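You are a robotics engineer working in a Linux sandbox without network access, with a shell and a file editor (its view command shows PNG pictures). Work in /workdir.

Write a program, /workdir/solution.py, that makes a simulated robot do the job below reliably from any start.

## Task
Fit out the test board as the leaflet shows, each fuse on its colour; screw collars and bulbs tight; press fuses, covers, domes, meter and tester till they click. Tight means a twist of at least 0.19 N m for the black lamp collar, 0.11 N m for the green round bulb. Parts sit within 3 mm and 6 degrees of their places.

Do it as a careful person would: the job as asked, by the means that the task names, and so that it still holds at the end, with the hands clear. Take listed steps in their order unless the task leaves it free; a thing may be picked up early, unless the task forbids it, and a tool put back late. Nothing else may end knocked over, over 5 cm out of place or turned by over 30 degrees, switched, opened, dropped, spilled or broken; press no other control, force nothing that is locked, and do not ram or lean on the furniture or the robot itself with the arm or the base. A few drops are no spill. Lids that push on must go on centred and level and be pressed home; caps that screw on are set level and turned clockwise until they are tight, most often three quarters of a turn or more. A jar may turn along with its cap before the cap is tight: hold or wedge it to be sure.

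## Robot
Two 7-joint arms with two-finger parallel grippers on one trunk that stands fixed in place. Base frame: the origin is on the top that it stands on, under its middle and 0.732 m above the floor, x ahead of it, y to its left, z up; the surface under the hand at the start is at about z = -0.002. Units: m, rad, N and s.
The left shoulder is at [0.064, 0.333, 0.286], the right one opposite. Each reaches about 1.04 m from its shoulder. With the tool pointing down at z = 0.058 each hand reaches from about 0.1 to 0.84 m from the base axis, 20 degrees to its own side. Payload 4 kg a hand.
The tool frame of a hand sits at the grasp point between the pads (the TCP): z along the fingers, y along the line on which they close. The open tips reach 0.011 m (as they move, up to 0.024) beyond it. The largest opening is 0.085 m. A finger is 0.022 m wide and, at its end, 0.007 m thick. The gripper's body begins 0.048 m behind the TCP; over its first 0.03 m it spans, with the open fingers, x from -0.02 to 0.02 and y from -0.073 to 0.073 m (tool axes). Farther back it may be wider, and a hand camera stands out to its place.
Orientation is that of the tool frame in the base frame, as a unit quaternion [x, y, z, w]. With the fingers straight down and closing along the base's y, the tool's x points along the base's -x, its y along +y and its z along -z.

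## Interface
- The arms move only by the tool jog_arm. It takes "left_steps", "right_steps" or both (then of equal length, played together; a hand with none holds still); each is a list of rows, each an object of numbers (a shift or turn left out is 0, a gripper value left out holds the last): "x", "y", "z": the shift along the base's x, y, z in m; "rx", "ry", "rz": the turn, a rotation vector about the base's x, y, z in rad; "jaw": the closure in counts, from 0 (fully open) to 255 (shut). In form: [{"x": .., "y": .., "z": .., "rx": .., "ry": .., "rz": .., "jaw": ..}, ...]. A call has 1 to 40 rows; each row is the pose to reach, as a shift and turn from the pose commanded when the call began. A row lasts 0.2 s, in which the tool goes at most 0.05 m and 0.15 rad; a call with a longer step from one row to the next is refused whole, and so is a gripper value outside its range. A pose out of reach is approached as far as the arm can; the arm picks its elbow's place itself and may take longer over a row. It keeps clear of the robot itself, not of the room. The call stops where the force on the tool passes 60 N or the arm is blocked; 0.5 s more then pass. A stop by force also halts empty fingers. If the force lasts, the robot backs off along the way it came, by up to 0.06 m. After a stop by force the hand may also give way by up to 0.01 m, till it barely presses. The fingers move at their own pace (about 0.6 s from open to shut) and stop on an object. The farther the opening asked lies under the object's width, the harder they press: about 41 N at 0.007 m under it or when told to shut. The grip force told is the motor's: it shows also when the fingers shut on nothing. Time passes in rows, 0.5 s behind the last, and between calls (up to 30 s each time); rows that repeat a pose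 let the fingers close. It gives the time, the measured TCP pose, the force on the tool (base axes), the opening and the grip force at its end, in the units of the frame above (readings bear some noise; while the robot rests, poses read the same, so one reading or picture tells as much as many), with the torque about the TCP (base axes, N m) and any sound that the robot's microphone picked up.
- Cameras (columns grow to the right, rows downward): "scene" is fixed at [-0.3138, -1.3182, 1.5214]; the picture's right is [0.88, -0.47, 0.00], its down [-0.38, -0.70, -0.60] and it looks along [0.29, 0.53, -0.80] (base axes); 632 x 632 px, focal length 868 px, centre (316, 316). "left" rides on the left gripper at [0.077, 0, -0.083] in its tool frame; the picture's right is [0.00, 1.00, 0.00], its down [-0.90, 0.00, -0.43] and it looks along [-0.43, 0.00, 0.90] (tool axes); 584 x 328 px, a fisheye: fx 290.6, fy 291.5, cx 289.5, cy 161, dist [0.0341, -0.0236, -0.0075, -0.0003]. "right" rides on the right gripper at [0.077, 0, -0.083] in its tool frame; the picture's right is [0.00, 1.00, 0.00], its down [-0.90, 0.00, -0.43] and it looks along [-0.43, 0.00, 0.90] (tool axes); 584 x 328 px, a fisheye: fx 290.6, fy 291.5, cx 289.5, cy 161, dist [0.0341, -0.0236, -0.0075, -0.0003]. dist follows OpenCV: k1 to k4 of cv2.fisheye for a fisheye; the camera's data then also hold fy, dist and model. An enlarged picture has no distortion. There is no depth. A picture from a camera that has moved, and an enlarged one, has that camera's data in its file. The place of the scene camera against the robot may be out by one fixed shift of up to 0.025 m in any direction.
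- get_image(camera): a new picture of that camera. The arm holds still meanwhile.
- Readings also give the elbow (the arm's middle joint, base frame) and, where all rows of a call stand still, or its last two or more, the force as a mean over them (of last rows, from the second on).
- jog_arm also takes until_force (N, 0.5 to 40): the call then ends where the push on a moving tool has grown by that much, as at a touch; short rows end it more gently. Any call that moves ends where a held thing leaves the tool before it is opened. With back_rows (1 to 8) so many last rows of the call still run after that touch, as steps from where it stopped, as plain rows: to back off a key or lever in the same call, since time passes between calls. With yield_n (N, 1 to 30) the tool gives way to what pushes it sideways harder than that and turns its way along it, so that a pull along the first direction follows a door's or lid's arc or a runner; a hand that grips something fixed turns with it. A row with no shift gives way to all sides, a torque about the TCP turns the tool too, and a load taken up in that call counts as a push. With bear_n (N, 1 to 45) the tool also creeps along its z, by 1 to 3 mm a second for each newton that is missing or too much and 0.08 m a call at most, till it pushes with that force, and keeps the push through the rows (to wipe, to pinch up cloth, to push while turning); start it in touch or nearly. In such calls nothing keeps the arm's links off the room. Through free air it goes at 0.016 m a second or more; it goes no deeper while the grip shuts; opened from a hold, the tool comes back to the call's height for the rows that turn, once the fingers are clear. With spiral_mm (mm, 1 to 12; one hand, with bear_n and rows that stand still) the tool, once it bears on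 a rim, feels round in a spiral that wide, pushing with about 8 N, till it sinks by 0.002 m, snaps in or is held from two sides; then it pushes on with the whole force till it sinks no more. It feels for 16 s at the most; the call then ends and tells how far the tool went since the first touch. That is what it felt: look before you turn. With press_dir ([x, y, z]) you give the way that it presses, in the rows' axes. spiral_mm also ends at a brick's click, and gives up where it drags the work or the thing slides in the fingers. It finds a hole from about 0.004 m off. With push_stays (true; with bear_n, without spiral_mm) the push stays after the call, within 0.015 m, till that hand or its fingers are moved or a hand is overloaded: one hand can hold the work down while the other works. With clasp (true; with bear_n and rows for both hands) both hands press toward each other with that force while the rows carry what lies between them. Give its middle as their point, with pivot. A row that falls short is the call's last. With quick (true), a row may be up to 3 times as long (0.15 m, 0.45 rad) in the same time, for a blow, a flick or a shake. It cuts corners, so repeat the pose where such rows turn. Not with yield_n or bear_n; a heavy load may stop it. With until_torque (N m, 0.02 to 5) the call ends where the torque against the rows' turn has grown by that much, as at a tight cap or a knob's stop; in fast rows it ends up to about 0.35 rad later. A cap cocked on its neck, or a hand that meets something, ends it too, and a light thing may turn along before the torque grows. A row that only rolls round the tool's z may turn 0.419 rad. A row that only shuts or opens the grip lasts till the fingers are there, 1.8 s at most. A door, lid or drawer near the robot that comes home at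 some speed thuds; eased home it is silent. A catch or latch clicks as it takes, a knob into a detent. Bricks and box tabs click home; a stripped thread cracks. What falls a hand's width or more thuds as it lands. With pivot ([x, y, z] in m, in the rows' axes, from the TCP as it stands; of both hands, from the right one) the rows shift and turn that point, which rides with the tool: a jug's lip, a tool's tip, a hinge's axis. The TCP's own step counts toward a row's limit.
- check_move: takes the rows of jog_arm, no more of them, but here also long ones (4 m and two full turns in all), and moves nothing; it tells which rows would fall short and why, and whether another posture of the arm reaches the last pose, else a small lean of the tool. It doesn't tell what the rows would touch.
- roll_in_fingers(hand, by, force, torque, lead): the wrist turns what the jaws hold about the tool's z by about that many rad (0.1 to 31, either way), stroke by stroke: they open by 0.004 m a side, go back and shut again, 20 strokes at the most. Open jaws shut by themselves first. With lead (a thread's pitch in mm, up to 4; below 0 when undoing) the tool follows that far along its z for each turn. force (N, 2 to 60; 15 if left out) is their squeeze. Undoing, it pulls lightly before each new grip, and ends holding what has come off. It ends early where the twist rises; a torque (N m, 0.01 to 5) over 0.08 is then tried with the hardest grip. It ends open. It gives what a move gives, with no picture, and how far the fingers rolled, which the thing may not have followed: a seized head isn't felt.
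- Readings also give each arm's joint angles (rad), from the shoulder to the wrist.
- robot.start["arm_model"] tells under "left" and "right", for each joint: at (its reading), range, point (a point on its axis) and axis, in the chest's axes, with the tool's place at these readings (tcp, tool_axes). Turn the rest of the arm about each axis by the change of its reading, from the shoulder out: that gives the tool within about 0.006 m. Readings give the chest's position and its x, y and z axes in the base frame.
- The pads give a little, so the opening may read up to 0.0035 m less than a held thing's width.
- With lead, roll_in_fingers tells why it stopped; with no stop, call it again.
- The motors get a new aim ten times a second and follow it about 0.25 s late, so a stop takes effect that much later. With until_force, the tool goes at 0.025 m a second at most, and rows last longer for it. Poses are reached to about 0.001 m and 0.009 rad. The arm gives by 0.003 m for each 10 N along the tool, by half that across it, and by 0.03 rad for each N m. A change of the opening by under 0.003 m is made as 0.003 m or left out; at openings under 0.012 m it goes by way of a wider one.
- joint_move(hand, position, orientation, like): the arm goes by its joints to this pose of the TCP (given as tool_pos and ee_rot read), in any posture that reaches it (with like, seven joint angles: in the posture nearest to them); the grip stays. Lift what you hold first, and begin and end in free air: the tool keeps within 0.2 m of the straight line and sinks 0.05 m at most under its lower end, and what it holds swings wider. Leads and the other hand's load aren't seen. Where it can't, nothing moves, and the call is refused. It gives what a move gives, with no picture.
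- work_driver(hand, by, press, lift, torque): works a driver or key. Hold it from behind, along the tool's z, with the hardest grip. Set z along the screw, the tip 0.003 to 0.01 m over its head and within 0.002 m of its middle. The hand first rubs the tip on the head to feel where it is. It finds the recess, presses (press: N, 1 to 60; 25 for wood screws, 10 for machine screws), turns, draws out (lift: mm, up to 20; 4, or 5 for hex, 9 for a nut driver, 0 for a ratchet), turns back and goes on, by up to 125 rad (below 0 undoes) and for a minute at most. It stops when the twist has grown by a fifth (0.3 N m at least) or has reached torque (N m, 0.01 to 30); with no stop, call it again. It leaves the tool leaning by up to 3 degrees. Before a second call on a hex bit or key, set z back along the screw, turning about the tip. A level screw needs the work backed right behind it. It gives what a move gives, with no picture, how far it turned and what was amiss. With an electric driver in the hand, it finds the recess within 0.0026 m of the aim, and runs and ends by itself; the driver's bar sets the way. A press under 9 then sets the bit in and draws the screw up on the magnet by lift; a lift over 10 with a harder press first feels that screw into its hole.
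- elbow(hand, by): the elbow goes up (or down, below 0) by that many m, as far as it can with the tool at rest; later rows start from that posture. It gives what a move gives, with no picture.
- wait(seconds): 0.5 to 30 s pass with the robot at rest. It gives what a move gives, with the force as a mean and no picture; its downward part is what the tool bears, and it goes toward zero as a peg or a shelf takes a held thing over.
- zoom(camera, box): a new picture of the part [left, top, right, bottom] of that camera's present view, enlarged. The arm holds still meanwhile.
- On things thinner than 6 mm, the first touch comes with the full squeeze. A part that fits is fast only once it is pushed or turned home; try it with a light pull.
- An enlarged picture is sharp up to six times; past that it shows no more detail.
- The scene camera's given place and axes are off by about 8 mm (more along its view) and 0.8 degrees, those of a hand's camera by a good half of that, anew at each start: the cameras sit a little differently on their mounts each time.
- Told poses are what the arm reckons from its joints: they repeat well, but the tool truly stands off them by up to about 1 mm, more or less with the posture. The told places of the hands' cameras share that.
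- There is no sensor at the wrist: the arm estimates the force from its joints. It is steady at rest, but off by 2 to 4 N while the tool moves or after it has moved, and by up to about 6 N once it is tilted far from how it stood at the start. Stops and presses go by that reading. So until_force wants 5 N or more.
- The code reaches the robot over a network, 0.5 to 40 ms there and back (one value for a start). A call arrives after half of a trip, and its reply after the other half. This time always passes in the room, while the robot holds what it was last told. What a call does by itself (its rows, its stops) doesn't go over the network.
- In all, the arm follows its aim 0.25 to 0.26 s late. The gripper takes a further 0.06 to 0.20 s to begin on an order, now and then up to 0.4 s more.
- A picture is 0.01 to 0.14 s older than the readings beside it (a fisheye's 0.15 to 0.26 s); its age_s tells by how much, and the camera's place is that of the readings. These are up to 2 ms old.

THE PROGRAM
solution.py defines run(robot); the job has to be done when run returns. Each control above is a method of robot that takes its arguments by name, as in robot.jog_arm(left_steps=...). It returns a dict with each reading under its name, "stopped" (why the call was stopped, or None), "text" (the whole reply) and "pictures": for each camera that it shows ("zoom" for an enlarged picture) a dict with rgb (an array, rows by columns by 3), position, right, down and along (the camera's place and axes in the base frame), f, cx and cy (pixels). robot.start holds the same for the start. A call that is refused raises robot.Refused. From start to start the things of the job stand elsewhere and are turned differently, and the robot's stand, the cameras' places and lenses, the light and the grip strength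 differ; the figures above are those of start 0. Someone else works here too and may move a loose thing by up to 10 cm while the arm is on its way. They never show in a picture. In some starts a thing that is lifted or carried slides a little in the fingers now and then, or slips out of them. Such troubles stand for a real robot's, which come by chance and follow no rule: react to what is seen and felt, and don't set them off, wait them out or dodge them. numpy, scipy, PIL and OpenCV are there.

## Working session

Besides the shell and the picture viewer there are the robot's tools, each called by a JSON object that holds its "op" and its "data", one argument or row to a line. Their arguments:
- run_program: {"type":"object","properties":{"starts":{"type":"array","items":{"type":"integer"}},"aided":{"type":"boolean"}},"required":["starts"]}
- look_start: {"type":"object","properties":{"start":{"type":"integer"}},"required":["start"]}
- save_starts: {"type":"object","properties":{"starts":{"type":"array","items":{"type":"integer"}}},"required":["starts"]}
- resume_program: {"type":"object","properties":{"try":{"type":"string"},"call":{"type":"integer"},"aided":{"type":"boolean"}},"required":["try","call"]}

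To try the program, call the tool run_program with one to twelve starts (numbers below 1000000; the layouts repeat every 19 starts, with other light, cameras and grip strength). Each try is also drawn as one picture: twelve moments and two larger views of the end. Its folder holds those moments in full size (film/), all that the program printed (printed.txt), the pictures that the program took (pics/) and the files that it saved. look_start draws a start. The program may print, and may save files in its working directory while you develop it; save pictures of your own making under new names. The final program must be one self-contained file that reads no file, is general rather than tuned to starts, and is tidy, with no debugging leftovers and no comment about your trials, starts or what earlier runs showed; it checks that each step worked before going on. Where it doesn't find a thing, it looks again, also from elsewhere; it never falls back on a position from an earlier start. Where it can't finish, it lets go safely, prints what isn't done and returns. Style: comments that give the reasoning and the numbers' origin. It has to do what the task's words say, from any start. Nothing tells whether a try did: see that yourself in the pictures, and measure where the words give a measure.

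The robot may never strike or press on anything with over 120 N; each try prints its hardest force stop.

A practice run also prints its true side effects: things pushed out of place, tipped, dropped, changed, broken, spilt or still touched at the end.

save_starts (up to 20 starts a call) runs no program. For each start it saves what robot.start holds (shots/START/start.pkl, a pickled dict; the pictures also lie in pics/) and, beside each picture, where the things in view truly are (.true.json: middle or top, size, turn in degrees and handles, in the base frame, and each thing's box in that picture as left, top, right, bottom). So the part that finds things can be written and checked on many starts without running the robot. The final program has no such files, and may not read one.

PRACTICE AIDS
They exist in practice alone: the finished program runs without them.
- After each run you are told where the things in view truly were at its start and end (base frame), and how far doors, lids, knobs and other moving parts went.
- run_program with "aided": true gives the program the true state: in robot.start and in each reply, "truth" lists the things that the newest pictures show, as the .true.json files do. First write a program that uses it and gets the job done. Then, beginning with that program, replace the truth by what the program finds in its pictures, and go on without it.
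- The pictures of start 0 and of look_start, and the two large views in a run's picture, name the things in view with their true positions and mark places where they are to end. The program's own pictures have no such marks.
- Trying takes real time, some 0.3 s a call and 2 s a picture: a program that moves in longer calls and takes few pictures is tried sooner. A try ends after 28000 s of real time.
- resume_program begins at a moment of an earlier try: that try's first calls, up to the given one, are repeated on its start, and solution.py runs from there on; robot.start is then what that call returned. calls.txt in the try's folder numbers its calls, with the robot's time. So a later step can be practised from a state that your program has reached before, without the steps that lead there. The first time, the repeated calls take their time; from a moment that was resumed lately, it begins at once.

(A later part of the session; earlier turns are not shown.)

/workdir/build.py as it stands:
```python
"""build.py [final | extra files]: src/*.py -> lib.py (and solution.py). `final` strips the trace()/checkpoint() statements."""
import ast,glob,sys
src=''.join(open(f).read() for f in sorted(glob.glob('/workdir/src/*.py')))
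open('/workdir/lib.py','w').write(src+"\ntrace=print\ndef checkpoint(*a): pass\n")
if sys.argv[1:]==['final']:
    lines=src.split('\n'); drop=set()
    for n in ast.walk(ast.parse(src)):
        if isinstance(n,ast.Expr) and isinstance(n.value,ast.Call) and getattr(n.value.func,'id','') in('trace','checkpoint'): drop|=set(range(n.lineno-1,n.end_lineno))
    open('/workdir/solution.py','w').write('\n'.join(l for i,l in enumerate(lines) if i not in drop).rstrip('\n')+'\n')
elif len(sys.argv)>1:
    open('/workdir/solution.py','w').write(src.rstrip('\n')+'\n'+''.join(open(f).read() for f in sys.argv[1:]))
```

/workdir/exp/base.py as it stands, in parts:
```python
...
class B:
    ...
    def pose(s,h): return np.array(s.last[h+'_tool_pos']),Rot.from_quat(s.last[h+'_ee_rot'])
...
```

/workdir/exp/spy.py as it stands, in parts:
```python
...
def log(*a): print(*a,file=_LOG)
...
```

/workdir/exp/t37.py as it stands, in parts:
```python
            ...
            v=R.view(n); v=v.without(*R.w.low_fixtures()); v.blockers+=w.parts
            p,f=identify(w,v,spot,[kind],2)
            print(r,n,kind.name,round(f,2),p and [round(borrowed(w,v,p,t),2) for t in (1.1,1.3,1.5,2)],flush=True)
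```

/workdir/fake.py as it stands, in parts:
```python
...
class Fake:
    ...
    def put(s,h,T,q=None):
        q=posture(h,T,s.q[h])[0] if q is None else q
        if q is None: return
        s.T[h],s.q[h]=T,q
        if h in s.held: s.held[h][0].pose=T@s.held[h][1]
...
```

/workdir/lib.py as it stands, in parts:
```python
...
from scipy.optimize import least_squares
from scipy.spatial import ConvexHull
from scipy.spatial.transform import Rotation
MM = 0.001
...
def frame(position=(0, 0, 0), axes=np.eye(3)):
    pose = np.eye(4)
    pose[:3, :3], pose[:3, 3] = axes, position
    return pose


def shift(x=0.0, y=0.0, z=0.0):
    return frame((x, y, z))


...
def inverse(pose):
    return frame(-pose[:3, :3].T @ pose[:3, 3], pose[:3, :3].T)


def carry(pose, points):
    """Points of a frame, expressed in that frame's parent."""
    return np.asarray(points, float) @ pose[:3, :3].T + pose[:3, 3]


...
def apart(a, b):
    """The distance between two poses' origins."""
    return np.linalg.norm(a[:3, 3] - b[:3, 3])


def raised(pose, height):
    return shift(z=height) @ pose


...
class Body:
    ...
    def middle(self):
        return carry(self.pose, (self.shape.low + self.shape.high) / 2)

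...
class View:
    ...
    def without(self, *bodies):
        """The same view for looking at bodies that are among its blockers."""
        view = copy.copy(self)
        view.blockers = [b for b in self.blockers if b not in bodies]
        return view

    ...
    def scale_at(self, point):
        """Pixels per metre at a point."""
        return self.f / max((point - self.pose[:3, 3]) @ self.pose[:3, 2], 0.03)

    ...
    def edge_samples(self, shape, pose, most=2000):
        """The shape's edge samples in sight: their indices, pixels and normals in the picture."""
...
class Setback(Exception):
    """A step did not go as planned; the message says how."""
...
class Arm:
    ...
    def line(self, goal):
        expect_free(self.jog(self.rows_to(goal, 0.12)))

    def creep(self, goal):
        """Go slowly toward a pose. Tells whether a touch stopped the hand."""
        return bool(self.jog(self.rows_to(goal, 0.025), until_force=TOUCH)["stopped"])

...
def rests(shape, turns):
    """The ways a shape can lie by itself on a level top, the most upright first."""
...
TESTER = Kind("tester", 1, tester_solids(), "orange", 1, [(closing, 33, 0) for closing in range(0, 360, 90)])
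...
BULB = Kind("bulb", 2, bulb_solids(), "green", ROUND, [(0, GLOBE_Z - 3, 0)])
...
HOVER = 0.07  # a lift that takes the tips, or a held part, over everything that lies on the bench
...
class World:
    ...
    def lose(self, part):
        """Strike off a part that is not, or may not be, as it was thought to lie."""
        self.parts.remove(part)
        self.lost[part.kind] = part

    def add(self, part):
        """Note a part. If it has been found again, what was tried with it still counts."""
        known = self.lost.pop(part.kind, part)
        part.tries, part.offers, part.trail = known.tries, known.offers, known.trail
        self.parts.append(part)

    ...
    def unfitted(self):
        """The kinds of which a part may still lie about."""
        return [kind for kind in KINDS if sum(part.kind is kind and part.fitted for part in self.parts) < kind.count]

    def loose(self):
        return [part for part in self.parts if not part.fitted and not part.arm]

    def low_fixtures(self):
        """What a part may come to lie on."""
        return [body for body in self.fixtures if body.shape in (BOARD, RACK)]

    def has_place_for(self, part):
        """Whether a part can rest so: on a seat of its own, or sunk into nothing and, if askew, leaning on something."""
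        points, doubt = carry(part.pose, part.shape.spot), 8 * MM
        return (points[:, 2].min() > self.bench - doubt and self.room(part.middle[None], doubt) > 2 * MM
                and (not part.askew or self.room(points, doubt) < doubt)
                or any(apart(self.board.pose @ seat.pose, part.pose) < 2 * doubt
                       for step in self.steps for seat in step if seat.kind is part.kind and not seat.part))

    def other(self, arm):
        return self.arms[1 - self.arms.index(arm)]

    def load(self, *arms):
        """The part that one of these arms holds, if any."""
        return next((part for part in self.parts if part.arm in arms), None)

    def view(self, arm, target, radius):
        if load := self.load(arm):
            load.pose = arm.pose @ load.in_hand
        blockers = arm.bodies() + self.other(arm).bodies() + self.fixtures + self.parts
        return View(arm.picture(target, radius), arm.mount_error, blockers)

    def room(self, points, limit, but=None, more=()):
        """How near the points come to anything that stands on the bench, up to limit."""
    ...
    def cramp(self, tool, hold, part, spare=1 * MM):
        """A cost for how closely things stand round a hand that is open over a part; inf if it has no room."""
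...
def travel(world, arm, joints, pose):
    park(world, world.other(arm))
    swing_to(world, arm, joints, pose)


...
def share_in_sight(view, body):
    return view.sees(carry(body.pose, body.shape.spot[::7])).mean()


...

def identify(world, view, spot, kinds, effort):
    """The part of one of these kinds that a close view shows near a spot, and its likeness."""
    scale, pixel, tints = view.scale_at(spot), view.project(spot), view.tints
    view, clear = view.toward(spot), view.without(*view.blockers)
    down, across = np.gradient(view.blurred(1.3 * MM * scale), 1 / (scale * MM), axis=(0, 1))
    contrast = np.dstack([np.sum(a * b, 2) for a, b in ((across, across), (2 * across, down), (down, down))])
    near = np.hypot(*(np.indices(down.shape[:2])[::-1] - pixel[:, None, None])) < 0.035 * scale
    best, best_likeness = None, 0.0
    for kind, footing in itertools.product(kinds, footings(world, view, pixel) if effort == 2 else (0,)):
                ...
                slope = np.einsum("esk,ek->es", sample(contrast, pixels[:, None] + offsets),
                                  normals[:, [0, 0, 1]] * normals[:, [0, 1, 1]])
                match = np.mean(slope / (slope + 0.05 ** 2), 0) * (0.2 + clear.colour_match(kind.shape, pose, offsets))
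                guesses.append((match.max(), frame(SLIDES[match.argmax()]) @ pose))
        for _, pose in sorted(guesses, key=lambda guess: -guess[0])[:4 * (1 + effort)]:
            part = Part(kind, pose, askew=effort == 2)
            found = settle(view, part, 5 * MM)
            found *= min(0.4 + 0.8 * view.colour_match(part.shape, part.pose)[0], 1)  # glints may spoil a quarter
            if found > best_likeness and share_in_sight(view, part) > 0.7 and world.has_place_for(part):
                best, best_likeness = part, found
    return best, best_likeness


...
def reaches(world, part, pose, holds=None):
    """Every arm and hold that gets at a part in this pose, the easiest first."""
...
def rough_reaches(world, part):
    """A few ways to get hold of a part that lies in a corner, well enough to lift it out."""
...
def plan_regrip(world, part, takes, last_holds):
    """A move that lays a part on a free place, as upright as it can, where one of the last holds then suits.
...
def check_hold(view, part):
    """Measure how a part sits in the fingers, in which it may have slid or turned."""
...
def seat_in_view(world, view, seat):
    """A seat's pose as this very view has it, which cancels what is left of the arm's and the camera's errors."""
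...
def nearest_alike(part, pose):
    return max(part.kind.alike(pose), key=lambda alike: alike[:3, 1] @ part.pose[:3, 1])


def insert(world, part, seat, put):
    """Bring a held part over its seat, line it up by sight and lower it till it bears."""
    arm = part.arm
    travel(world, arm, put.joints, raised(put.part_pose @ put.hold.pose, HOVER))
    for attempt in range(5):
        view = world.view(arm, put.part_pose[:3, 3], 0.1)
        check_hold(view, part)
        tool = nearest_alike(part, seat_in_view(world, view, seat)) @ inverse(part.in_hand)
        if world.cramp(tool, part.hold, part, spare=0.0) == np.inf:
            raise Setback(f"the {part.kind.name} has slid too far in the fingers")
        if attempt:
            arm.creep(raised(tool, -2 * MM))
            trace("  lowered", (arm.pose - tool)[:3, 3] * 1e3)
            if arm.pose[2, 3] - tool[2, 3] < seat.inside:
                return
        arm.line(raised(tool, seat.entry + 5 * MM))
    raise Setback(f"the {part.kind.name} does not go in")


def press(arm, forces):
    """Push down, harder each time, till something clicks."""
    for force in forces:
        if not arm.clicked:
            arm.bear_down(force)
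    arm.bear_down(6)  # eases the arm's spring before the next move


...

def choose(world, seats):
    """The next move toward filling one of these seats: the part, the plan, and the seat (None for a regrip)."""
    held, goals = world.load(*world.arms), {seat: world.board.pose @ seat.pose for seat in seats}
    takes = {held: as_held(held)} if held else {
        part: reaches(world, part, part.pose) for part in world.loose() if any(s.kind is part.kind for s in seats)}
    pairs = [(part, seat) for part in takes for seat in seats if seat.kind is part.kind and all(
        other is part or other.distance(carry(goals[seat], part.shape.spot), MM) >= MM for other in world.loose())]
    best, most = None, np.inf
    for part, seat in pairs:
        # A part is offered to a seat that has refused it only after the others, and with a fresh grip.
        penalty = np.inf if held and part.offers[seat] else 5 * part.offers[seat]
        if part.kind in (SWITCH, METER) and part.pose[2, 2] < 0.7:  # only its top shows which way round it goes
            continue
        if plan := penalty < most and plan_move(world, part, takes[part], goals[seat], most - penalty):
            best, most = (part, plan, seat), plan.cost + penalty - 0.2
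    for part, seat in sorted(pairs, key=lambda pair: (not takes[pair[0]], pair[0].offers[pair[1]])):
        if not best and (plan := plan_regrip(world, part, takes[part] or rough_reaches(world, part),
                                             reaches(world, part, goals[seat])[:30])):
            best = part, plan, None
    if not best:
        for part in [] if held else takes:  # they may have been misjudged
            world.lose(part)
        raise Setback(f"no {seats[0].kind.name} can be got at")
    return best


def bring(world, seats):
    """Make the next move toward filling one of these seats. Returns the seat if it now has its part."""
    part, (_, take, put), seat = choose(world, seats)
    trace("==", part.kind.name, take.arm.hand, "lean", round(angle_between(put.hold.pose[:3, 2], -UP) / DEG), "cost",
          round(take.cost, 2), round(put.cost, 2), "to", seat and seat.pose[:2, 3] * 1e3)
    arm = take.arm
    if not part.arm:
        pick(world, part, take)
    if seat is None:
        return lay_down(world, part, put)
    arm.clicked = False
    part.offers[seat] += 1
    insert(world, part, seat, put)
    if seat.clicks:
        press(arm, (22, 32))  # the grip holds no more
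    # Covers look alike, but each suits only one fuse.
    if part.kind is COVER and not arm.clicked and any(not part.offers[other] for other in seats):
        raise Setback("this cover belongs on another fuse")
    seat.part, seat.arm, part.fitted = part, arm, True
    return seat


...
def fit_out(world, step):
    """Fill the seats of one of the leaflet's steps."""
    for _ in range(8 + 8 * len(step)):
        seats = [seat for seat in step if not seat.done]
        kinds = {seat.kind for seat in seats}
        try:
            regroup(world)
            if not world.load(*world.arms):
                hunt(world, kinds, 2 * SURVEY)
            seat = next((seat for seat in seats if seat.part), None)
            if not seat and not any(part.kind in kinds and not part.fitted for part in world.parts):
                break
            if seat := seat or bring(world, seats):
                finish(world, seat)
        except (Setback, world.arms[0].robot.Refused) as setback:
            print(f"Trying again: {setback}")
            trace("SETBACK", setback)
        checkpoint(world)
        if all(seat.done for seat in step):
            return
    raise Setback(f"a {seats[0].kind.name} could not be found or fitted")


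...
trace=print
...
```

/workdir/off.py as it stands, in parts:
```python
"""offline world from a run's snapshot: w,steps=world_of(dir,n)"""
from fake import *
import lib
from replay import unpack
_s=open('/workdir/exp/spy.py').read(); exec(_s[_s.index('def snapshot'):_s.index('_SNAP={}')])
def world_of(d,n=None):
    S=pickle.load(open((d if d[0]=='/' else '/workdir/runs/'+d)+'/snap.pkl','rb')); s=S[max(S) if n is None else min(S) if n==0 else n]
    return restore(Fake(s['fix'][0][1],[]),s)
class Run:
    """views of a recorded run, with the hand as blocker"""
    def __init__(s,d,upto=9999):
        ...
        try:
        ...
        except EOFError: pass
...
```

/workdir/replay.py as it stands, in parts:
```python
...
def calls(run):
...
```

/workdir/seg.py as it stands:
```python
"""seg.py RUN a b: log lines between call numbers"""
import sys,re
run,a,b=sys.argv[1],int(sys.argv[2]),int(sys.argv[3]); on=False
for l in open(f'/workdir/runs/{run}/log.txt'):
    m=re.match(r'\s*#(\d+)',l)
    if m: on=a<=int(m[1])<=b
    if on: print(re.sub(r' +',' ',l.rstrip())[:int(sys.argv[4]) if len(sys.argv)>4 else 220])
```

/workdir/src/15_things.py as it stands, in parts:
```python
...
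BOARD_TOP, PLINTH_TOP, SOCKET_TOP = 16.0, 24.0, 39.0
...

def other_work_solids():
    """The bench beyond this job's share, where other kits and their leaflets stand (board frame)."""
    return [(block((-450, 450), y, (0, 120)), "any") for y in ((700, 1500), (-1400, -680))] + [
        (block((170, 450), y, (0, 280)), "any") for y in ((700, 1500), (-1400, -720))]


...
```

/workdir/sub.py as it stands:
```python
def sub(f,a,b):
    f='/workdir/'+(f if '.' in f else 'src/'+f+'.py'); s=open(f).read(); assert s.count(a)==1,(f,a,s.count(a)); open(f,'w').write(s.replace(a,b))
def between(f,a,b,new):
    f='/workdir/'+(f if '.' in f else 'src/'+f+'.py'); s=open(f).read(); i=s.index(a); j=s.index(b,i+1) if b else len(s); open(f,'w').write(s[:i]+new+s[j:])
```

```bash
cd /workdir && python3 - <<'E'
from sub import *
sub('00_head','from scipy.spatial import ConvexHull','from scipy.spatial import ConvexHull, KDTree')
between('50_world','    def has_place_for','    def other','''    def has_place_for(self, part):
        """Whether a part can rest so: sunk into nothing and, if askew, leaning on something."""
        points, doubt = carry(part.pose, part.shape.spot), 8 * MM
        return (points[:, 2].min() > self.bench - doubt and self.room(part.middle[None], doubt) > 2 * MM
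                and (not part.askew or self.room(points, doubt) < doubt))

    def was_left_on_seat(self, part):
        """Whether a part is of a kind that has gone missing, and stands on a seat of its own."""
        return part.kind in self.lost and any(
            apart(self.board.pose @ seat.pose, part.pose) < 16 * MM
            for step in self.steps for seat in step if seat.kind is part.kind and not seat.part)

''')
sub('70_finding','''def identify(world''','''def borrowed_share(world, view, part):
    """The share of a part's edges that lie along those of things already known, with the view up to 3 mm off."""
    def strokes(body):
        _, pixels, normals = view.without(body).edge_samples(body.shape, body.pose, 10 ** 5)
        return np.c_[pixels / (view.scale_at(part.middle) * MM), 5 * normals[:, :1] * normals]

    own, known = strokes(part), KDTree(np.vstack([strokes(body) for body in world.low_fixtures() + world.parts]))
    return max(np.mean(known.query(own + (x, y, 0, 0))[0] < 1.5) for x in range(-3, 4) for y in range(-3, 4))


def is_credible(world, view, part):
    """Whether a fit can be believed. One by chance borrows half its edges or more, a true one a quarter at most."""
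    return share_in_sight(view, part) > 0.7 and (
        world.was_left_on_seat(part)
        or world.has_place_for(part) and (not part.askew or borrowed_share(world, view, part) < 0.4))


def identify(world''')
sub('70_finding','if found > best_likeness and share_in_sight(view, part) > 0.7 and world.has_place_for(part):','if found > best_likeness and is_credible(world, view, part):')
between('85_job','    if not best:\n        for part in [] if held','def bring','''    return best or make_way(world, seats, takes)


''')
sub('85_job','def choose(world, seats):','''def make_way(world, seats, takes):
    """A move that clears away a part that is held, or lies by one of these seats or by a part for them."""
    places = [world.board.pose @ seat.pose for seat in seats] + [part.pose for part in takes]
    crowd = [part for part in world.loose() if any(apart(part.pose, place) < 0.08 for place in places)]
    for part in [part for part in takes if part.arm] or sorted(crowd, key=lambda part: part in takes):
        if plan := plan_regrip(world, part, takes.get(part) or reaches(world, part, part.pose), []):
            return part, plan, None
    for part in crowd:  # they may have been misjudged
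        world.lose(part)
    raise Setback(f"no {seats[0].kind.name} can be got at")


def choose(world, seats):''')
sub('85_job','''        if all(seat.done for seat in step):
            return''','''        if all(seat.done for seat in step):
            # What still seems to be a part of this step was mistaken for one.
            world.parts = [part for part in world.parts if part.fitted or part.kind in world.unfitted()]
            return''')
E
python3 seg.py 032_start181 352 400 170 | grep -v "zoom\|CHECKPOINT" | cut -c1-175
```

```text
 #352 629.1 joint_move r {} [ 312.8 -338.2 123.1] F [0.7, -0.2, -1.1] Tz 0.23 w 50.0 43.8
 in hand 0.95 [ 0.38 0.11 -0.59 -4. 7.35 -4.72]
 board 0.79 [-0.1 2.1 0.9]
 #354 630.6 jog_arm r {'rows': 4, 'dz': -44.5} [ 312.2 -336.1 78.5] F [0.1, 0.1, -0.6] Tz 0.09 w 50.0 44.2
 in hand 0.91 [ 0.52 0.17 -0.41 -3.85 9.24 -5.09]
 board 0.78 [-0.25 2.09 1.23]
 #356 632.1 jog_arm r {'until_force': 8.0, 'rows': 8, 'dz': -25.8} [ 312.9 -337.3 69.1] F [-0.7, -1.7, -2.0] Tz -0.05 w 50.0 43.9 stopped in row 4 (right hand): touch
 lowered [ 0.37 -1.3 15. ]
 #357 633.2 jog_arm r {'rows': 3, 'dz': 9.0} [ 312.4 -335.8 78.5] F [-0.4, 0.6, -1.7] Tz 0.0 w 50.0 43.6
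 in hand 0.93 [ 0.3 0.25 -0.36 -3.91 12.74 -5.22]
 board 0.79 [-0.28 2.16 1.16]
 #359 634.8 jog_arm r {'until_force': 8.0, 'rows': 8, 'dz': -26.1} [ 312.5 -337.2 69.1] F [0.6, -2.0, -1.7] Tz 0.07 w 50.0 43.5 stopped in row 4 (right hand): touch
 lowered [-0.04 -1.07 15.12]
 #360 635.9 jog_arm r {'rows': 3, 'dz': 8.9} [ 312.7 -336.3 78.6] F [0.8, -0.3, -0.5] Tz 0.15 w 50.0 44.1
 in hand 0.96 [ 0.47 -0.14 -0.49 -3.05 9.94 -4.62]
 board 0.79 [0.15 1.94 0.97]
 #362 637.4 jog_arm r {'until_force': 8.0, 'rows': 8, 'dz': -26.1} [ 312.7 -337.1 69.3] F [0.4, -1.5, 0.5] Tz 0.12 w 50.0 44.2 stopped in row 4 (right hand): touch
 lowered [ 0.09 -0.96 15.38]
 #363 638.5 jog_arm r {'rows': 3, 'dz': 8.6} [ 312.3 -336.5 77.7] F [0.0, -0.2, -0.6] Tz 0.01 w 50.0 44.3
 in hand 0.91 [ 0.2 -0.12 -0.37 -1.95 11.93 -4.23]
 board 0.8 [-0.08 2.04 0.99]
 #365 640.0 jog_arm r {'until_force': 8.0, 'rows': 8, 'dz': -26.1} [ 312.9 -337. 69.3] F [-1.2, -1.8, 0.0] Tz 0.22 w 50.0 43.2 stopped in row 4 (right hand): touch
 lowered [ 0.53 -0.7 15.48]
 #366 641.1 jog_arm r {'rows': 3, 'dz': 8.5} [ 311.7 -336.5 77.7] F [-0.5, -0.1, -1.2] Tz 0.01 w 50.0 43.4
SETBACK the meter does not go in
 #367 642.0 jog_arm r {'rows': 2, 'dz': 0.0} [ 312. -336.5 77.9] F [-0.5, -0.2, -1.5] Tz -0.05 w 50.0 44.0
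 #368 643.6 jog_arm r {'rows': 5, 'dz': 70.0} [ 312.3 -336.4 148.4] F [-0.3, -0.8, -2.2] Tz 0.15 w 50.0 43.7
== meter right lean 1 cost 0 0.1 to None
 #369 650.8 joint_move r {} [ 432.6 -134.4 106.3] F [-0.3, -0.5, -0.1] Tz 0.15 w 50.0 43.7
 in hand 0.96 [ 0.25 -0.26 -0.47 -0.83 15.94 -4.04]
 #371 652.2 jog_arm r {'rows': 4, 'dz': -39.9} [ 432.7 -133.8 65.7] F [-1.3, 0.5, -0.5] Tz 0.26 w 50.0 43.7
 #372 654.5 jog_arm r {'until_force': 8.0, 'rows': 9, 'dz': -31.0} [ 433.3 -133.9 35.1] F [-0.6, -0.2, 0.0] Tz 0.17 w 50.0 43.5
 #373 655.6 jog_arm r {'rows': 2, 'dz': 0.0} [ 433.2 -133.9 35. ] F [-0.9, 0.1, -0.7] Tz 0.07 w 60.1 0.0
 #374 657.1 jog_arm r {'rows': 5, 'dz': 70.0} [ 433. -134. 105.3] F [-0.1, 0.4, -0.6] Tz 0.15 w 60.1 0.1
 identify 0 meter 0.93 [ 431.84 -132.88 11.42]
 identify 1 meter 0.4 [ 431.84 -132.88 11.42]
 identify 2 None 0.0 [ 431.84 -132.88 11.42]
FOUND meter [ 433.15 -134.3 9.18] 0 False
== meter right lean 0 cost 0.06 0.21 to [ 52. 135.]
 #377 660.0 jog_arm r {'rows': 2, 'dz': 0.0} [ 432.8 -134. 105.1] F [0.1, 0.4, -0.9] Tz 0.14 w 60.1 0.1
 #378 660.8 joint_move r {} [ 433.7 -134.2 105.4] F [-0.9, 0.7, -0.8] Tz 0.18 w 60.1 0.1
 settle 0.95 [ 433.6 -134.28 9.03]
 #381 663.6 jog_arm r {'until_force': 8.0, 'rows': 10, 'dz': -35.1} [ 433.8 -134.3 70.2] F [-0.4, -0.6, -0.1] Tz 0.36 w 60.1 0.2
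 settle 0.95 [ 432.98 -134.4 8.9 ]
 #383 666.2 jog_arm r {'until_force': 8.0, 'rows': 10, 'dz': -35.1} [ 433.4 -134.7 35.3] F [0.4, -0.2, -0.6] Tz 0.36 w 60.1 0.0
 #384 668.0 jog_arm r {'rows': 2, 'dz': 0.0} [ 433.4 -134.7 35.4] F [0.7, 0.0, -0.4] Tz 0.39 w 50.0 43.8
 #385 669.5 jog_arm r {'rows': 5, 'dz': 70.0} [ 433.1 -134.4 105.7] F [0.1, -0.3, -1.7] Tz 0.16 w 50.0 43.9
 #386 675.8 joint_move r {} [ 312.8 -338.8 123. ] F [-0.1, 0.4, -1.6] Tz 0.09 w 50.0 43.7
 in hand 0.99 [ 0.27 -0.26 -0.55 -1.08 5.06 -0.87]
 board 0.78 [-0.06 2.01 1.05]
 #388 677.4 jog_arm r {'rows': 4, 'dz': -44.4} [ 312.5 -336.4 78.2] F [-0.7, -0.9, -1.4] Tz 0.12 w 50.0 43.3
 in hand 0.95 [-0.03 -0.2 -0.39 0.04 5.4 -0.47]
 board 0.8 [0.89 1.86 0.79]
 #390 679.0 jog_arm r {'until_force': 8.0, 'rows': 8, 'dz': -26.4} [ 313. -337.3 68.4] F [-0.5, -1.9, -0.1] Tz 0.16 w 50.0 43.9 stopped in row 4 (right hand): touch
 lowered [-0.21 -0.6 14.77]
 #391 680.1 jog_arm r {'rows': 3, 'dz': 9.3} [ 313.5 -336.4 78.1] F [0.2, 0.1, -1.5] Tz 0.08 w 50.0 43.6
 in hand 0.92 [-0.01 -0.28 -0.61 -1.07 14.58 1.03]
 board 0.77 [0.1 2. 0.93]
 #393 681.6 jog_arm r {'until_force': 8.0, 'rows': 8, 'dz': -25.6} [ 313.2 -337.3 69.5] F [-0.6, 0.2, -0.1] Tz 0.35 w 50.0 43.6 stopped in row 4 (right hand): touch
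 lowered [ 0.84 -0.76 15.5 ]
 #394 682.7 jog_arm r {'rows': 3, 'dz': 8.5} [ 312.5 -336.6 78.6] F [-0.1, -0.5, -1.6] Tz 0.15 w 50.0 44.3
 in hand 0.92 [-0.19 0.02 -0.9 -2.02 15.26 2.25]
 board 0.79 [0.01 2.2 0.73]
 #396 684.2 jog_arm r {'until_force': 8.0, 'rows': 8, 'dz': -25.9} [ 312.5 -336.8 70.1] F [-0.9, -1.8, -0.6] Tz 0.16 w 50.0 43.9 stopped in row 4 (right hand): touch
 lowered [-0.03 -0.24 16.01]
 #397 685.3 jog_arm r {'rows': 3, 'dz': 8.0} [ 312.9 -337. 77.7] F [-0.9, 0.8, -0.8] Tz 0.1 w 50.0 43.7
 in hand 0.92 [ 0.06 -0.16 -0.52 -2.45 17.04 1.46]
 board 0.79 [-0.23 1.97 0.85]
 #399 687.5 jog_arm r {'until_force': 8.0, 'rows': 8, 'dz': -26.2} [ 312. -338.1 54.6] F [0.2, -1.1, 0.1] Tz 0.22 w 50.0 43.9 stopped in row 7 (right hand): touch
 lowered [-0.16 -1.58 0.77]
 #400 690.0 jog_arm r {'bear_n': 22, 'rows': 10, 'dz': 0.0} [ 312.4 -338.4 54.3] F [-2.4, -0.3, 20.1] Tz 0.18 w 50.0 44.0
```

```bash
cd /workdir && cat > exp/t40.py <<'E'
import sys,glob,re,pickle; sys.path.insert(0,'/workdir')
import numpy as np
from scipy.spatial.transform import Rotation as Ro
np.set_printoptions(precision=1,suppress=True)
rows=[]
def vec(l): return np.array(l.split('[')[1].split(']')[0].split(),float)
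for d in sorted(sum((glob.glob('/workdir/runs/'+a) for a in sys.argv[1:]),[])):
    C=[];f=open(d+'/calls.pkl','rb')
    try:
        while 1:
            c=pickle.load(f)
            if not isinstance(c[2],str): c[2].pop('pictures'); C.append(c)
    except EOFError: pass
    for l in open(d+'/log.txt'):
        t=l.split()
        if not t: continue
        if t[0][0]=='#' and len(t[0])>1: n=int(t[0][1:])
        if t[0]=='==': m=re.match(r'== (.*) (left|right) lean (\d+)',l); kind,h,lean=m[1].split()[-1],m[2],int(m[3]); seg=n
        if l.startswith('  board'): b=vec(l)
        if l.startswith('  in hand'): ih=vec(l)
        if t[0]=='lowered':
            R=Ro.from_quat(C[n][2][h+'_ee_rot']).as_matrix(); y=R[:,1]*(1,1,0); y/=np.linalg.norm(y); x=np.cross(y,(0,0,-1)); A=np.array([x,y,(0,0,1)])
            rows.append((d[-12:],seg,kind,lean,A@vec(l),A@b,ih,np.sign(R[2,0])))
pickle.dump(rows,open('/tmp/rows.pkl','wb'))
from collections import defaultdict
G=defaultdict(list)
for r in rows: G[r[:4]].append(r)
for k,g in G.items():
    if len(g)>1: print(k[0][-3:],*k[1:],int(g[0][7]),'low',*[r[4] for r in g],'brd',g[0][5],g[-1][5])
for kind in 'fuse cover switch dome meter tester holder collar'.split():
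    S=[g[-1] for k,g in G.items() if k[2]==kind and k[3]<10]
    print(kind,len(S),'low',np.mean([r[4] for r in S],0),np.std([r[4] for r in S],0),'brd',np.mean([r[5] for r in S],0),np.std([r[5] for r in S],0),'hand',np.mean([r[6][:3] for r in S],0),'corr',[round(np.polyfit([r[5][i] for r in S],[r[4][i] for r in S],1)[0],2).item() for i in (0,1)])
E
python3 exp/t40.py '032*' '026*' '021*' | tr -s ' ' | cut -c1-200
```

```text
135 289 tester 9 -1 low [ 0.4 -0.2 11.6] [ 0.1 -0.3 12.3] [ 0.5 -0.2 10.3] brd [ 0.3 -0.2 0.7] [ 0.4 -0.6 0.3]
142 507 collar 0 1 low [ 0.5 -0.2 12.4] [-0.6 -0.2 3. ] brd [ 1.4 -0.1 0.4] [ 1.2 -0.4 0.2]
146 376 collar 0 1 low [ 0.4 -0.5 13.5] [-0.5 0.4 3.7] brd [ 0.3 -0.1 0.6] [-0.1 -0.3 0.7]
147 390 collar 0 1 low [ 0.4 -0.6 12.1] [-0.2 0.2 3.6] brd [1.2 0.6 0.6] [1.5 0.4 0.7]
147 483 bulb 54 1 low [ 0.5 -0.2 24.4] [ 0.3 -0.1 24.4] [ 0. 0. 24.2] [ 0.6 -0.4 24.6] brd [0.7 0.8 0.1] [0.3 0.9 0.2]
149 323 tester 9 1 low [ 0.2 0. 11.9] [ 0.3 -0. 10.6] brd [-1.3 0.1 0. ] [-1. 0. -0.4]
149 379 collar 0 1 low [-0.7 0. 12.1] [ 0.3 0.4 12.3] [-0.8 -0. 3.5] brd [ 2.1 -0.1 0.6] [ 2.1 -0. 0.2]
149 423 bulb 54 1 low [-1. 2.7 19.1] [ 1.2 1.9 20.2] [-0.4 2.1 19.9] [-0.4 1.9 19.3] brd [ 0. 1.7 -0.5] [-0.1 1.5 -0.7]
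149 453 bulb 58 1 low [-0.6 -0.3 24.3] [ 0.4 0.5 24.4] [ 0.1 0.1 24. ] [ 0.2 -0. 24.5] brd [-0.3 1.7 -0.8] [-0.3 1.5 -0.9]
150 285 tester 0 1 low [-0. 0.1 17.7] [-0.9 0.4 3.6] brd [0.5 0.5 1. ] [0.6 0.3 0.9]
151 313 tester 9 1 low [-0.5 0.1 12.4] [ 0.6 0.1 13. ] [-0.5 -0.1 19.2] [-0. 0.4 19.2] brd [-0.6 -0.4 0.5] [-0.6 -0.2 0.5]
151 346 tester 9 -1 low [-0.1 -0.1 11.7] [ 0.2 -0.1 10.6] brd [ 1.1 -0.3 1.6] [ 1.4 -0.3 0.8]
151 374 tester 0 1 low [-0.7 -0.7 11.8] [-0.3 -0.4 9.7] brd [-0.1 -0.9 0.6] [-0.1 -1. 0.5]
152 308 tester 9 -1 low [ 0.2 -0.1 19.7] [ 1. 0.6 11. ] brd [1.9 0.1 0.2] [ 1.7 -0.1 0.4]
155 184 cover 0 -1 low [-0.8 0. 23.5] [ 0.1 -0.6 23.6] [ 0.8 0.3 23.3] [-0.2 -0.8 23.4] brd [-0. 0.1 -0. ] [-0.3 0.3 -0.2]
155 254 cover 0 1 low [-0. -1. 23.6] [-0.2 -0. 23.9] [-0.5 -0.3 23.8] [-0.1 -0.8 24. ] brd [-0.2 0.1 -0.4] [-0.5 0.1 -0.4]
155 342 cover 0 1 low [ 0.1 0.5 23.9] [-0.5 0.1 23.5] [-0.2 -0.3 23.8] [-0.1 -0.7 23.5] brd [-0.1 0.1 0.2] [-0.3 0. 0.1]
155 375 cover 0 1 low [-0.4 0.6 23.6] [-0.1 0. 23.6] [-0.3 -1. 23.4] [-0.4 0.2 23.7] brd [-0.2 0.3 0.3] [-0.3 0.2 0. ]
155 408 cover 0 1 low [ 0.3 -0.2 24.1] [-0.3 0.9 23.5] [-0.2 -0.2 23.3] [-0.2 -0.5 23.6] brd [-0.2 0.3 -0.2] [-0.4 0.2 0.2]
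155 454 cover 0 1 low [ 0.1 0.2 23.7] [ 0.5 0.2 23.8] [ 0.8 0.2 23.7] [ 0.1 0.3 23.2] brd [-0. 0.3 0.1] [-0.2 0.1 0. ]
159 369 collar 0 1 low [ 0.2 -0.3 12.1] [ 1.4 -0.1 10. ] [-0.1 0.2 3.7] brd [ 1.2 -0.2 0.7] [ 0.8 -0.1 0.6]
160 298 tester 45 -1 low [-0.3 -0.6 19.7] [-0.2 0.3 19.2] [-0.6 0.4 18.9] [-0.1 0.4 19.6] brd [ 2.3 -0.3 -0.5] [ 2.4 -0.4 -0.6]
160 392 collar 0 1 low [ 0.1 -0.2 12.2] [-0.6 0.8 3. ] brd [-0.4 0.4 0.4] [-0.2 0.8 0.3]
163 191 cover 0 -1 low [ 0.2 0.2 14.5] [-0.8 -0.1 0.9] brd [ 1.1 -0.4 0.1] [ 1.1 -0.4 0.2]
167 353 tester 18 -1 low [ 0.4 0.9 19.1] [-0.9 -0.1 3.7] brd [ 0.2 -0.3 0.2] [ 0.1 -0.4 0. ]
171 481 collar 0 1 low [-1.5 -0.2 12.5] [-0.5 0.1 3.5] brd [ 0.7 -0.6 0.2] [ 0.8 -0.4 0.2]
172 493 holder 0 1 low [ 2.7 -0.4 3.7] [1.4 0.2 2.6] brd [2.8 0.6 0.8] [ 2.2 0.3 -0.5]
172 586 bulb 63 1 low [-0.1 -1.2 20.2] [-0. -0.9 21. ] [-0. -0.3 20.6] [ 0.2 -0.6 20.6] brd [0.1 1.2 0.1] [ 0.4 0.9 -0.2]
175 329 meter 0 1 low [-0.1 0.3 16.5] [-1.2 0.3 15.2] [-1.2 0.4 15.2] [-1.4 -0.2 14.8] brd [ 1.5 -0.4 0.7] [ 1.5 -0.2 0.7]
178 406 collar 0 1 low [-0.4 0.2 13.2] [-0.3 0.1 12.6] [-0.6 0.5 3.6] brd [ 0.8 -0.2 1. ] [ 0.7 -0.5 0.9]
180 441 bulb 45 1 low [ 0.9 1.1 19.7] [ 0.2 -0.1 21. ] [ 0.8 0.8 20.3] [ 0.4 1.5 19.9] brd [ 0.2 -2.6 -0.3] [ 0.2 -2.4 -0.3]
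180 478 bulb 44 1 low [ 0.4 1. 19. ] [-0.3 2.1 6.8] brd [ 1.7 1.6 -0.3] [ 1.6 1.3 -0.3]
181 87 fuse 27 -1 low [-0.1 0. 10.4] [ 1.3 -0.1 8. ] brd [-0.1 -0.6 -0.1] [-0.1 -0.6 0.1]
181 342 meter 0 1 low [-1.2 0.6 15. ] [-1.1 0.1 15.1] [-0.9 0.2 15.4] [-0.6 0.6 15.5] brd [ 2. -0.5 1.2] [ 2. -0.4 1. ]
181 376 meter 0 -1 low [-0.6 -0.1 14.8] [-0.6 0.9 15.5] [-0.2 0. 16. ] [-1.6 0.1 0.8] brd [2. 0.6 0.8] [ 1.9 -0.5 0.8]
182 338 tester 9 -1 low [-0.5 -0.2 17.9] [0.3 0.2 4.3] brd [ 1. -0.3 0.4] [ 1. -0.3 0.2]
fuse 91 low [0.5 0. 7. ] [0.3 0.2 1. ] brd [ 0.5 -0.3 0.2] [0.9 0.7 0.6] hand [-0.5 0. 0.6] corr [-0.07, -0.07]
cover 158 low [0.1 0.1 1.4] [0.3 0.4 4.4] brd [ 0.4 -0.2 0.2] [0.9 0.7 0.6] hand [-0. 0. -0.] corr [0.0, -0.02]
switch 66 low [ 0.1 -0. 0.8] [0.4 0.4 0.6] brd [ 0.1 -0.3 0.1] [0.9 0.9 0.7] hand [-0.1 0. 0.1] corr [-0.05, 0.03]
dome 62 low [0. 0. 1.8] [0.3 0.2 0.4] brd [ 0.1 -0.3 -0.1] [0.8 0.9 0.5] hand [-0.3 0.1 0.2] corr [-0.06, -0.05]
meter 36 low [-0.9 0.1 1.4] [0.5 0.3 3.4] brd [1. 0.1 0.9] [1.1 0.8 0.6] hand [ 0.2 -0.1 -0.8] corr [-0.28, 0.04]
tester 28 low [-0.3 0.2 9.4] [0.5 0.4 3.1] brd [ 0.7 -0.3 0.4] [0.7 0.6 0.5] hand [ 0.4 0. -1.7] corr [-0.17, 0.08]
holder 57 low [-0.1 0. -0.3] [0.4 0.3 0.9] brd [ 0.9 -0.1 0.5] [0.9 0.6 0.5] hand [ 0.5 0.1 -0.9] corr [-0.1, 0.02]
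collar 65 low [-0.5 0.2 3.7] [0.3 0.4 1. ] brd [ 0.9 -0.3 0.5] [0.8 0.6 0.5] hand [-0.1 -0. 0. ] corr [-0.02, 0.0]
```

```bash
cd /workdir && python3 - <<'E'
from sub import *
between('85_job','def insert(','def press(arm','''def insert(world, part, seat, put):
    """Bring a held part over its seat, line it up by sight and lower it till it bears."""
    arm, felt = part.arm, np.zeros(3)
    travel(world, arm, put.joints, raised(put.part_pose @ put.hold.pose, HOVER))
    for attempt in range(6):
        view = world.view(arm, put.part_pose[:3, 3], 0.1)
        check_hold(view, part)
        tool = frame(felt) @ nearest_alike(part, seat_in_view(world, view, seat)) @ inverse(part.in_hand)
        if world.cramp(tool, part.hold, part, spare=0.0) == np.inf:
            raise Setback(f"the {part.kind.name} has slid too far in the fingers")
        if attempt:
            arm.creep(raised(tool, -2 * MM))
            off = (arm.pose - tool)[:3, 3]
            trace("  lowered", off * 1e3)
            if off[2] < seat.inside:
                return
            felt[:2] += off[:2]  # a bevel on which it has stopped has pushed it toward the opening
        arm.line(raised(tool, seat.entry + 5 * MM))
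    raise Setback(f"the {part.kind.name} does not go in")


''')
s=open('exp/t37.py').read()
s=s.replace("p,f=identify","w.lost[kind]=None; p,f=identify").replace("(1.1,1.3,1.5,2)","(1.5,)")
open('exp/t37.py','w').write(s)
E
python3 build.py; timeout 400 python3 exp/t37.py 2>&1 | sed 's/np.float64//g' | cut -c1-150 | head -50
cat > exp/t35.py <<'E'
import sys,time; sys.path.insert(0,'/workdir')
from off import *
w,steps=world_of('032_start174',342)
t=time.time()
try:
    part,plan,seat=choose(w,steps[5]); print(part.kind.name,plan.cost,seat,plan.put.part_pose[:3,3])
except Setback as e: print(e,[p.kind.name for p in w.loose()])
print(time.time()-t)
E
python3 exp/t35.py | cut -c1-300
```

```text
021_start133 68 bulb 0.95 [(0.05)]
021_start135 58 bulb 0.85 [(0.0)]
021_start142 459 lamp collar 0.91 [(0.59)]
021_start142 507 lamp collar 0.8 [(0.47)]
021_start149 56 bulb 0.88 [(0.03)]
026_start152 62 bulb 0.95 [(0.09)]
026_start160 57 tester 0.84 [(0.11)]
026_start164 56 bulb 0.69 [(0.04)]
030_start157 293 meter 0.99 [(0.79)]
032_start171 63 bulb 0.95 [(0.09)]
032_start172 312 switch dome 0.49 [(0.25)]
032_start172 345 switch dome 0.35 [(0.33)]
032_start172 353 switch dome 0.32 [(0.4)]
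032_start172 357 switch dome 0.45 [(0.38)]
032_start172 371 switch dome 0.25 [(0.13)]
032_start173 61 bulb 0.87 [(0.0)]
032_start174 68 fuse cover 0.54 [(0.15)]
032_start176 64 meter 0.0 None
032_start179 58 tester 0.73 [(0.27)]
032_start180 65 switch dome 0.33 [(0.24)]
032_start182 319 meter 0.92 [(0.11)]
tester 9.023315168103395 None [ 0.47 -0.23 -0.  ]
1.543118953704834
```

```bash
cd /workdir && python3 - <<'E'
from sub import *
sub('85_job','or sorted(crowd, key=lambda part: part in takes):','or [part for part in crowd if part not in takes]:')
sub('85_job','''        if not best and (plan := plan_regrip(world, part, takes[part] or rough_reaches(world, part),
                                             reaches(world, part, goals[seat])[:30])):''','''        last_holds = not best and reaches(world, part, goals[seat])[:30]
        if plan := last_holds and plan_regrip(world, part, takes[part] or rough_reaches(world, part), last_holds):''')
E
python3 build.py; cat > exp/t35.py <<'E'
import sys,time; sys.path.insert(0,'/workdir')
from off import *
w,steps=world_of('032_start174',342)
def go():
    try:
        part,plan,seat=choose(w,steps[5]); print(part.kind.name,round(plan.cost,2),bool(seat),plan.put.part_pose[:3,3])
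    except Setback as e: print(e,[p.kind.name for p in w.loose()])
go(); w.add(w.lost[TESTER]); go()
b=next(p for p in w.parts if p.kind is BULB); b.pose=w.board.pose@shift(.052,.05,SOCKET_TOP*MM)@BULB.rests[0]; b.askew=True; go()
E
python3 exp/t35.py | cut -c1-300; python3 build.py exp/spy.py; rm -rf runs/00* runs/01[0-9]*/pics; rm -rf /tmp/src_033 && cp -r src /tmp/src_033
```

```text
no tester can be got at ['meter', 'bulb', 'lamp collar', 'lamp holder', 'lamp holder', 'lamp collar', 'bulb']
tester 0.83 True [ 0.31 -0.57  0.02]
bulb 15.12 False [ 0.5  -0.25  0.01]
```

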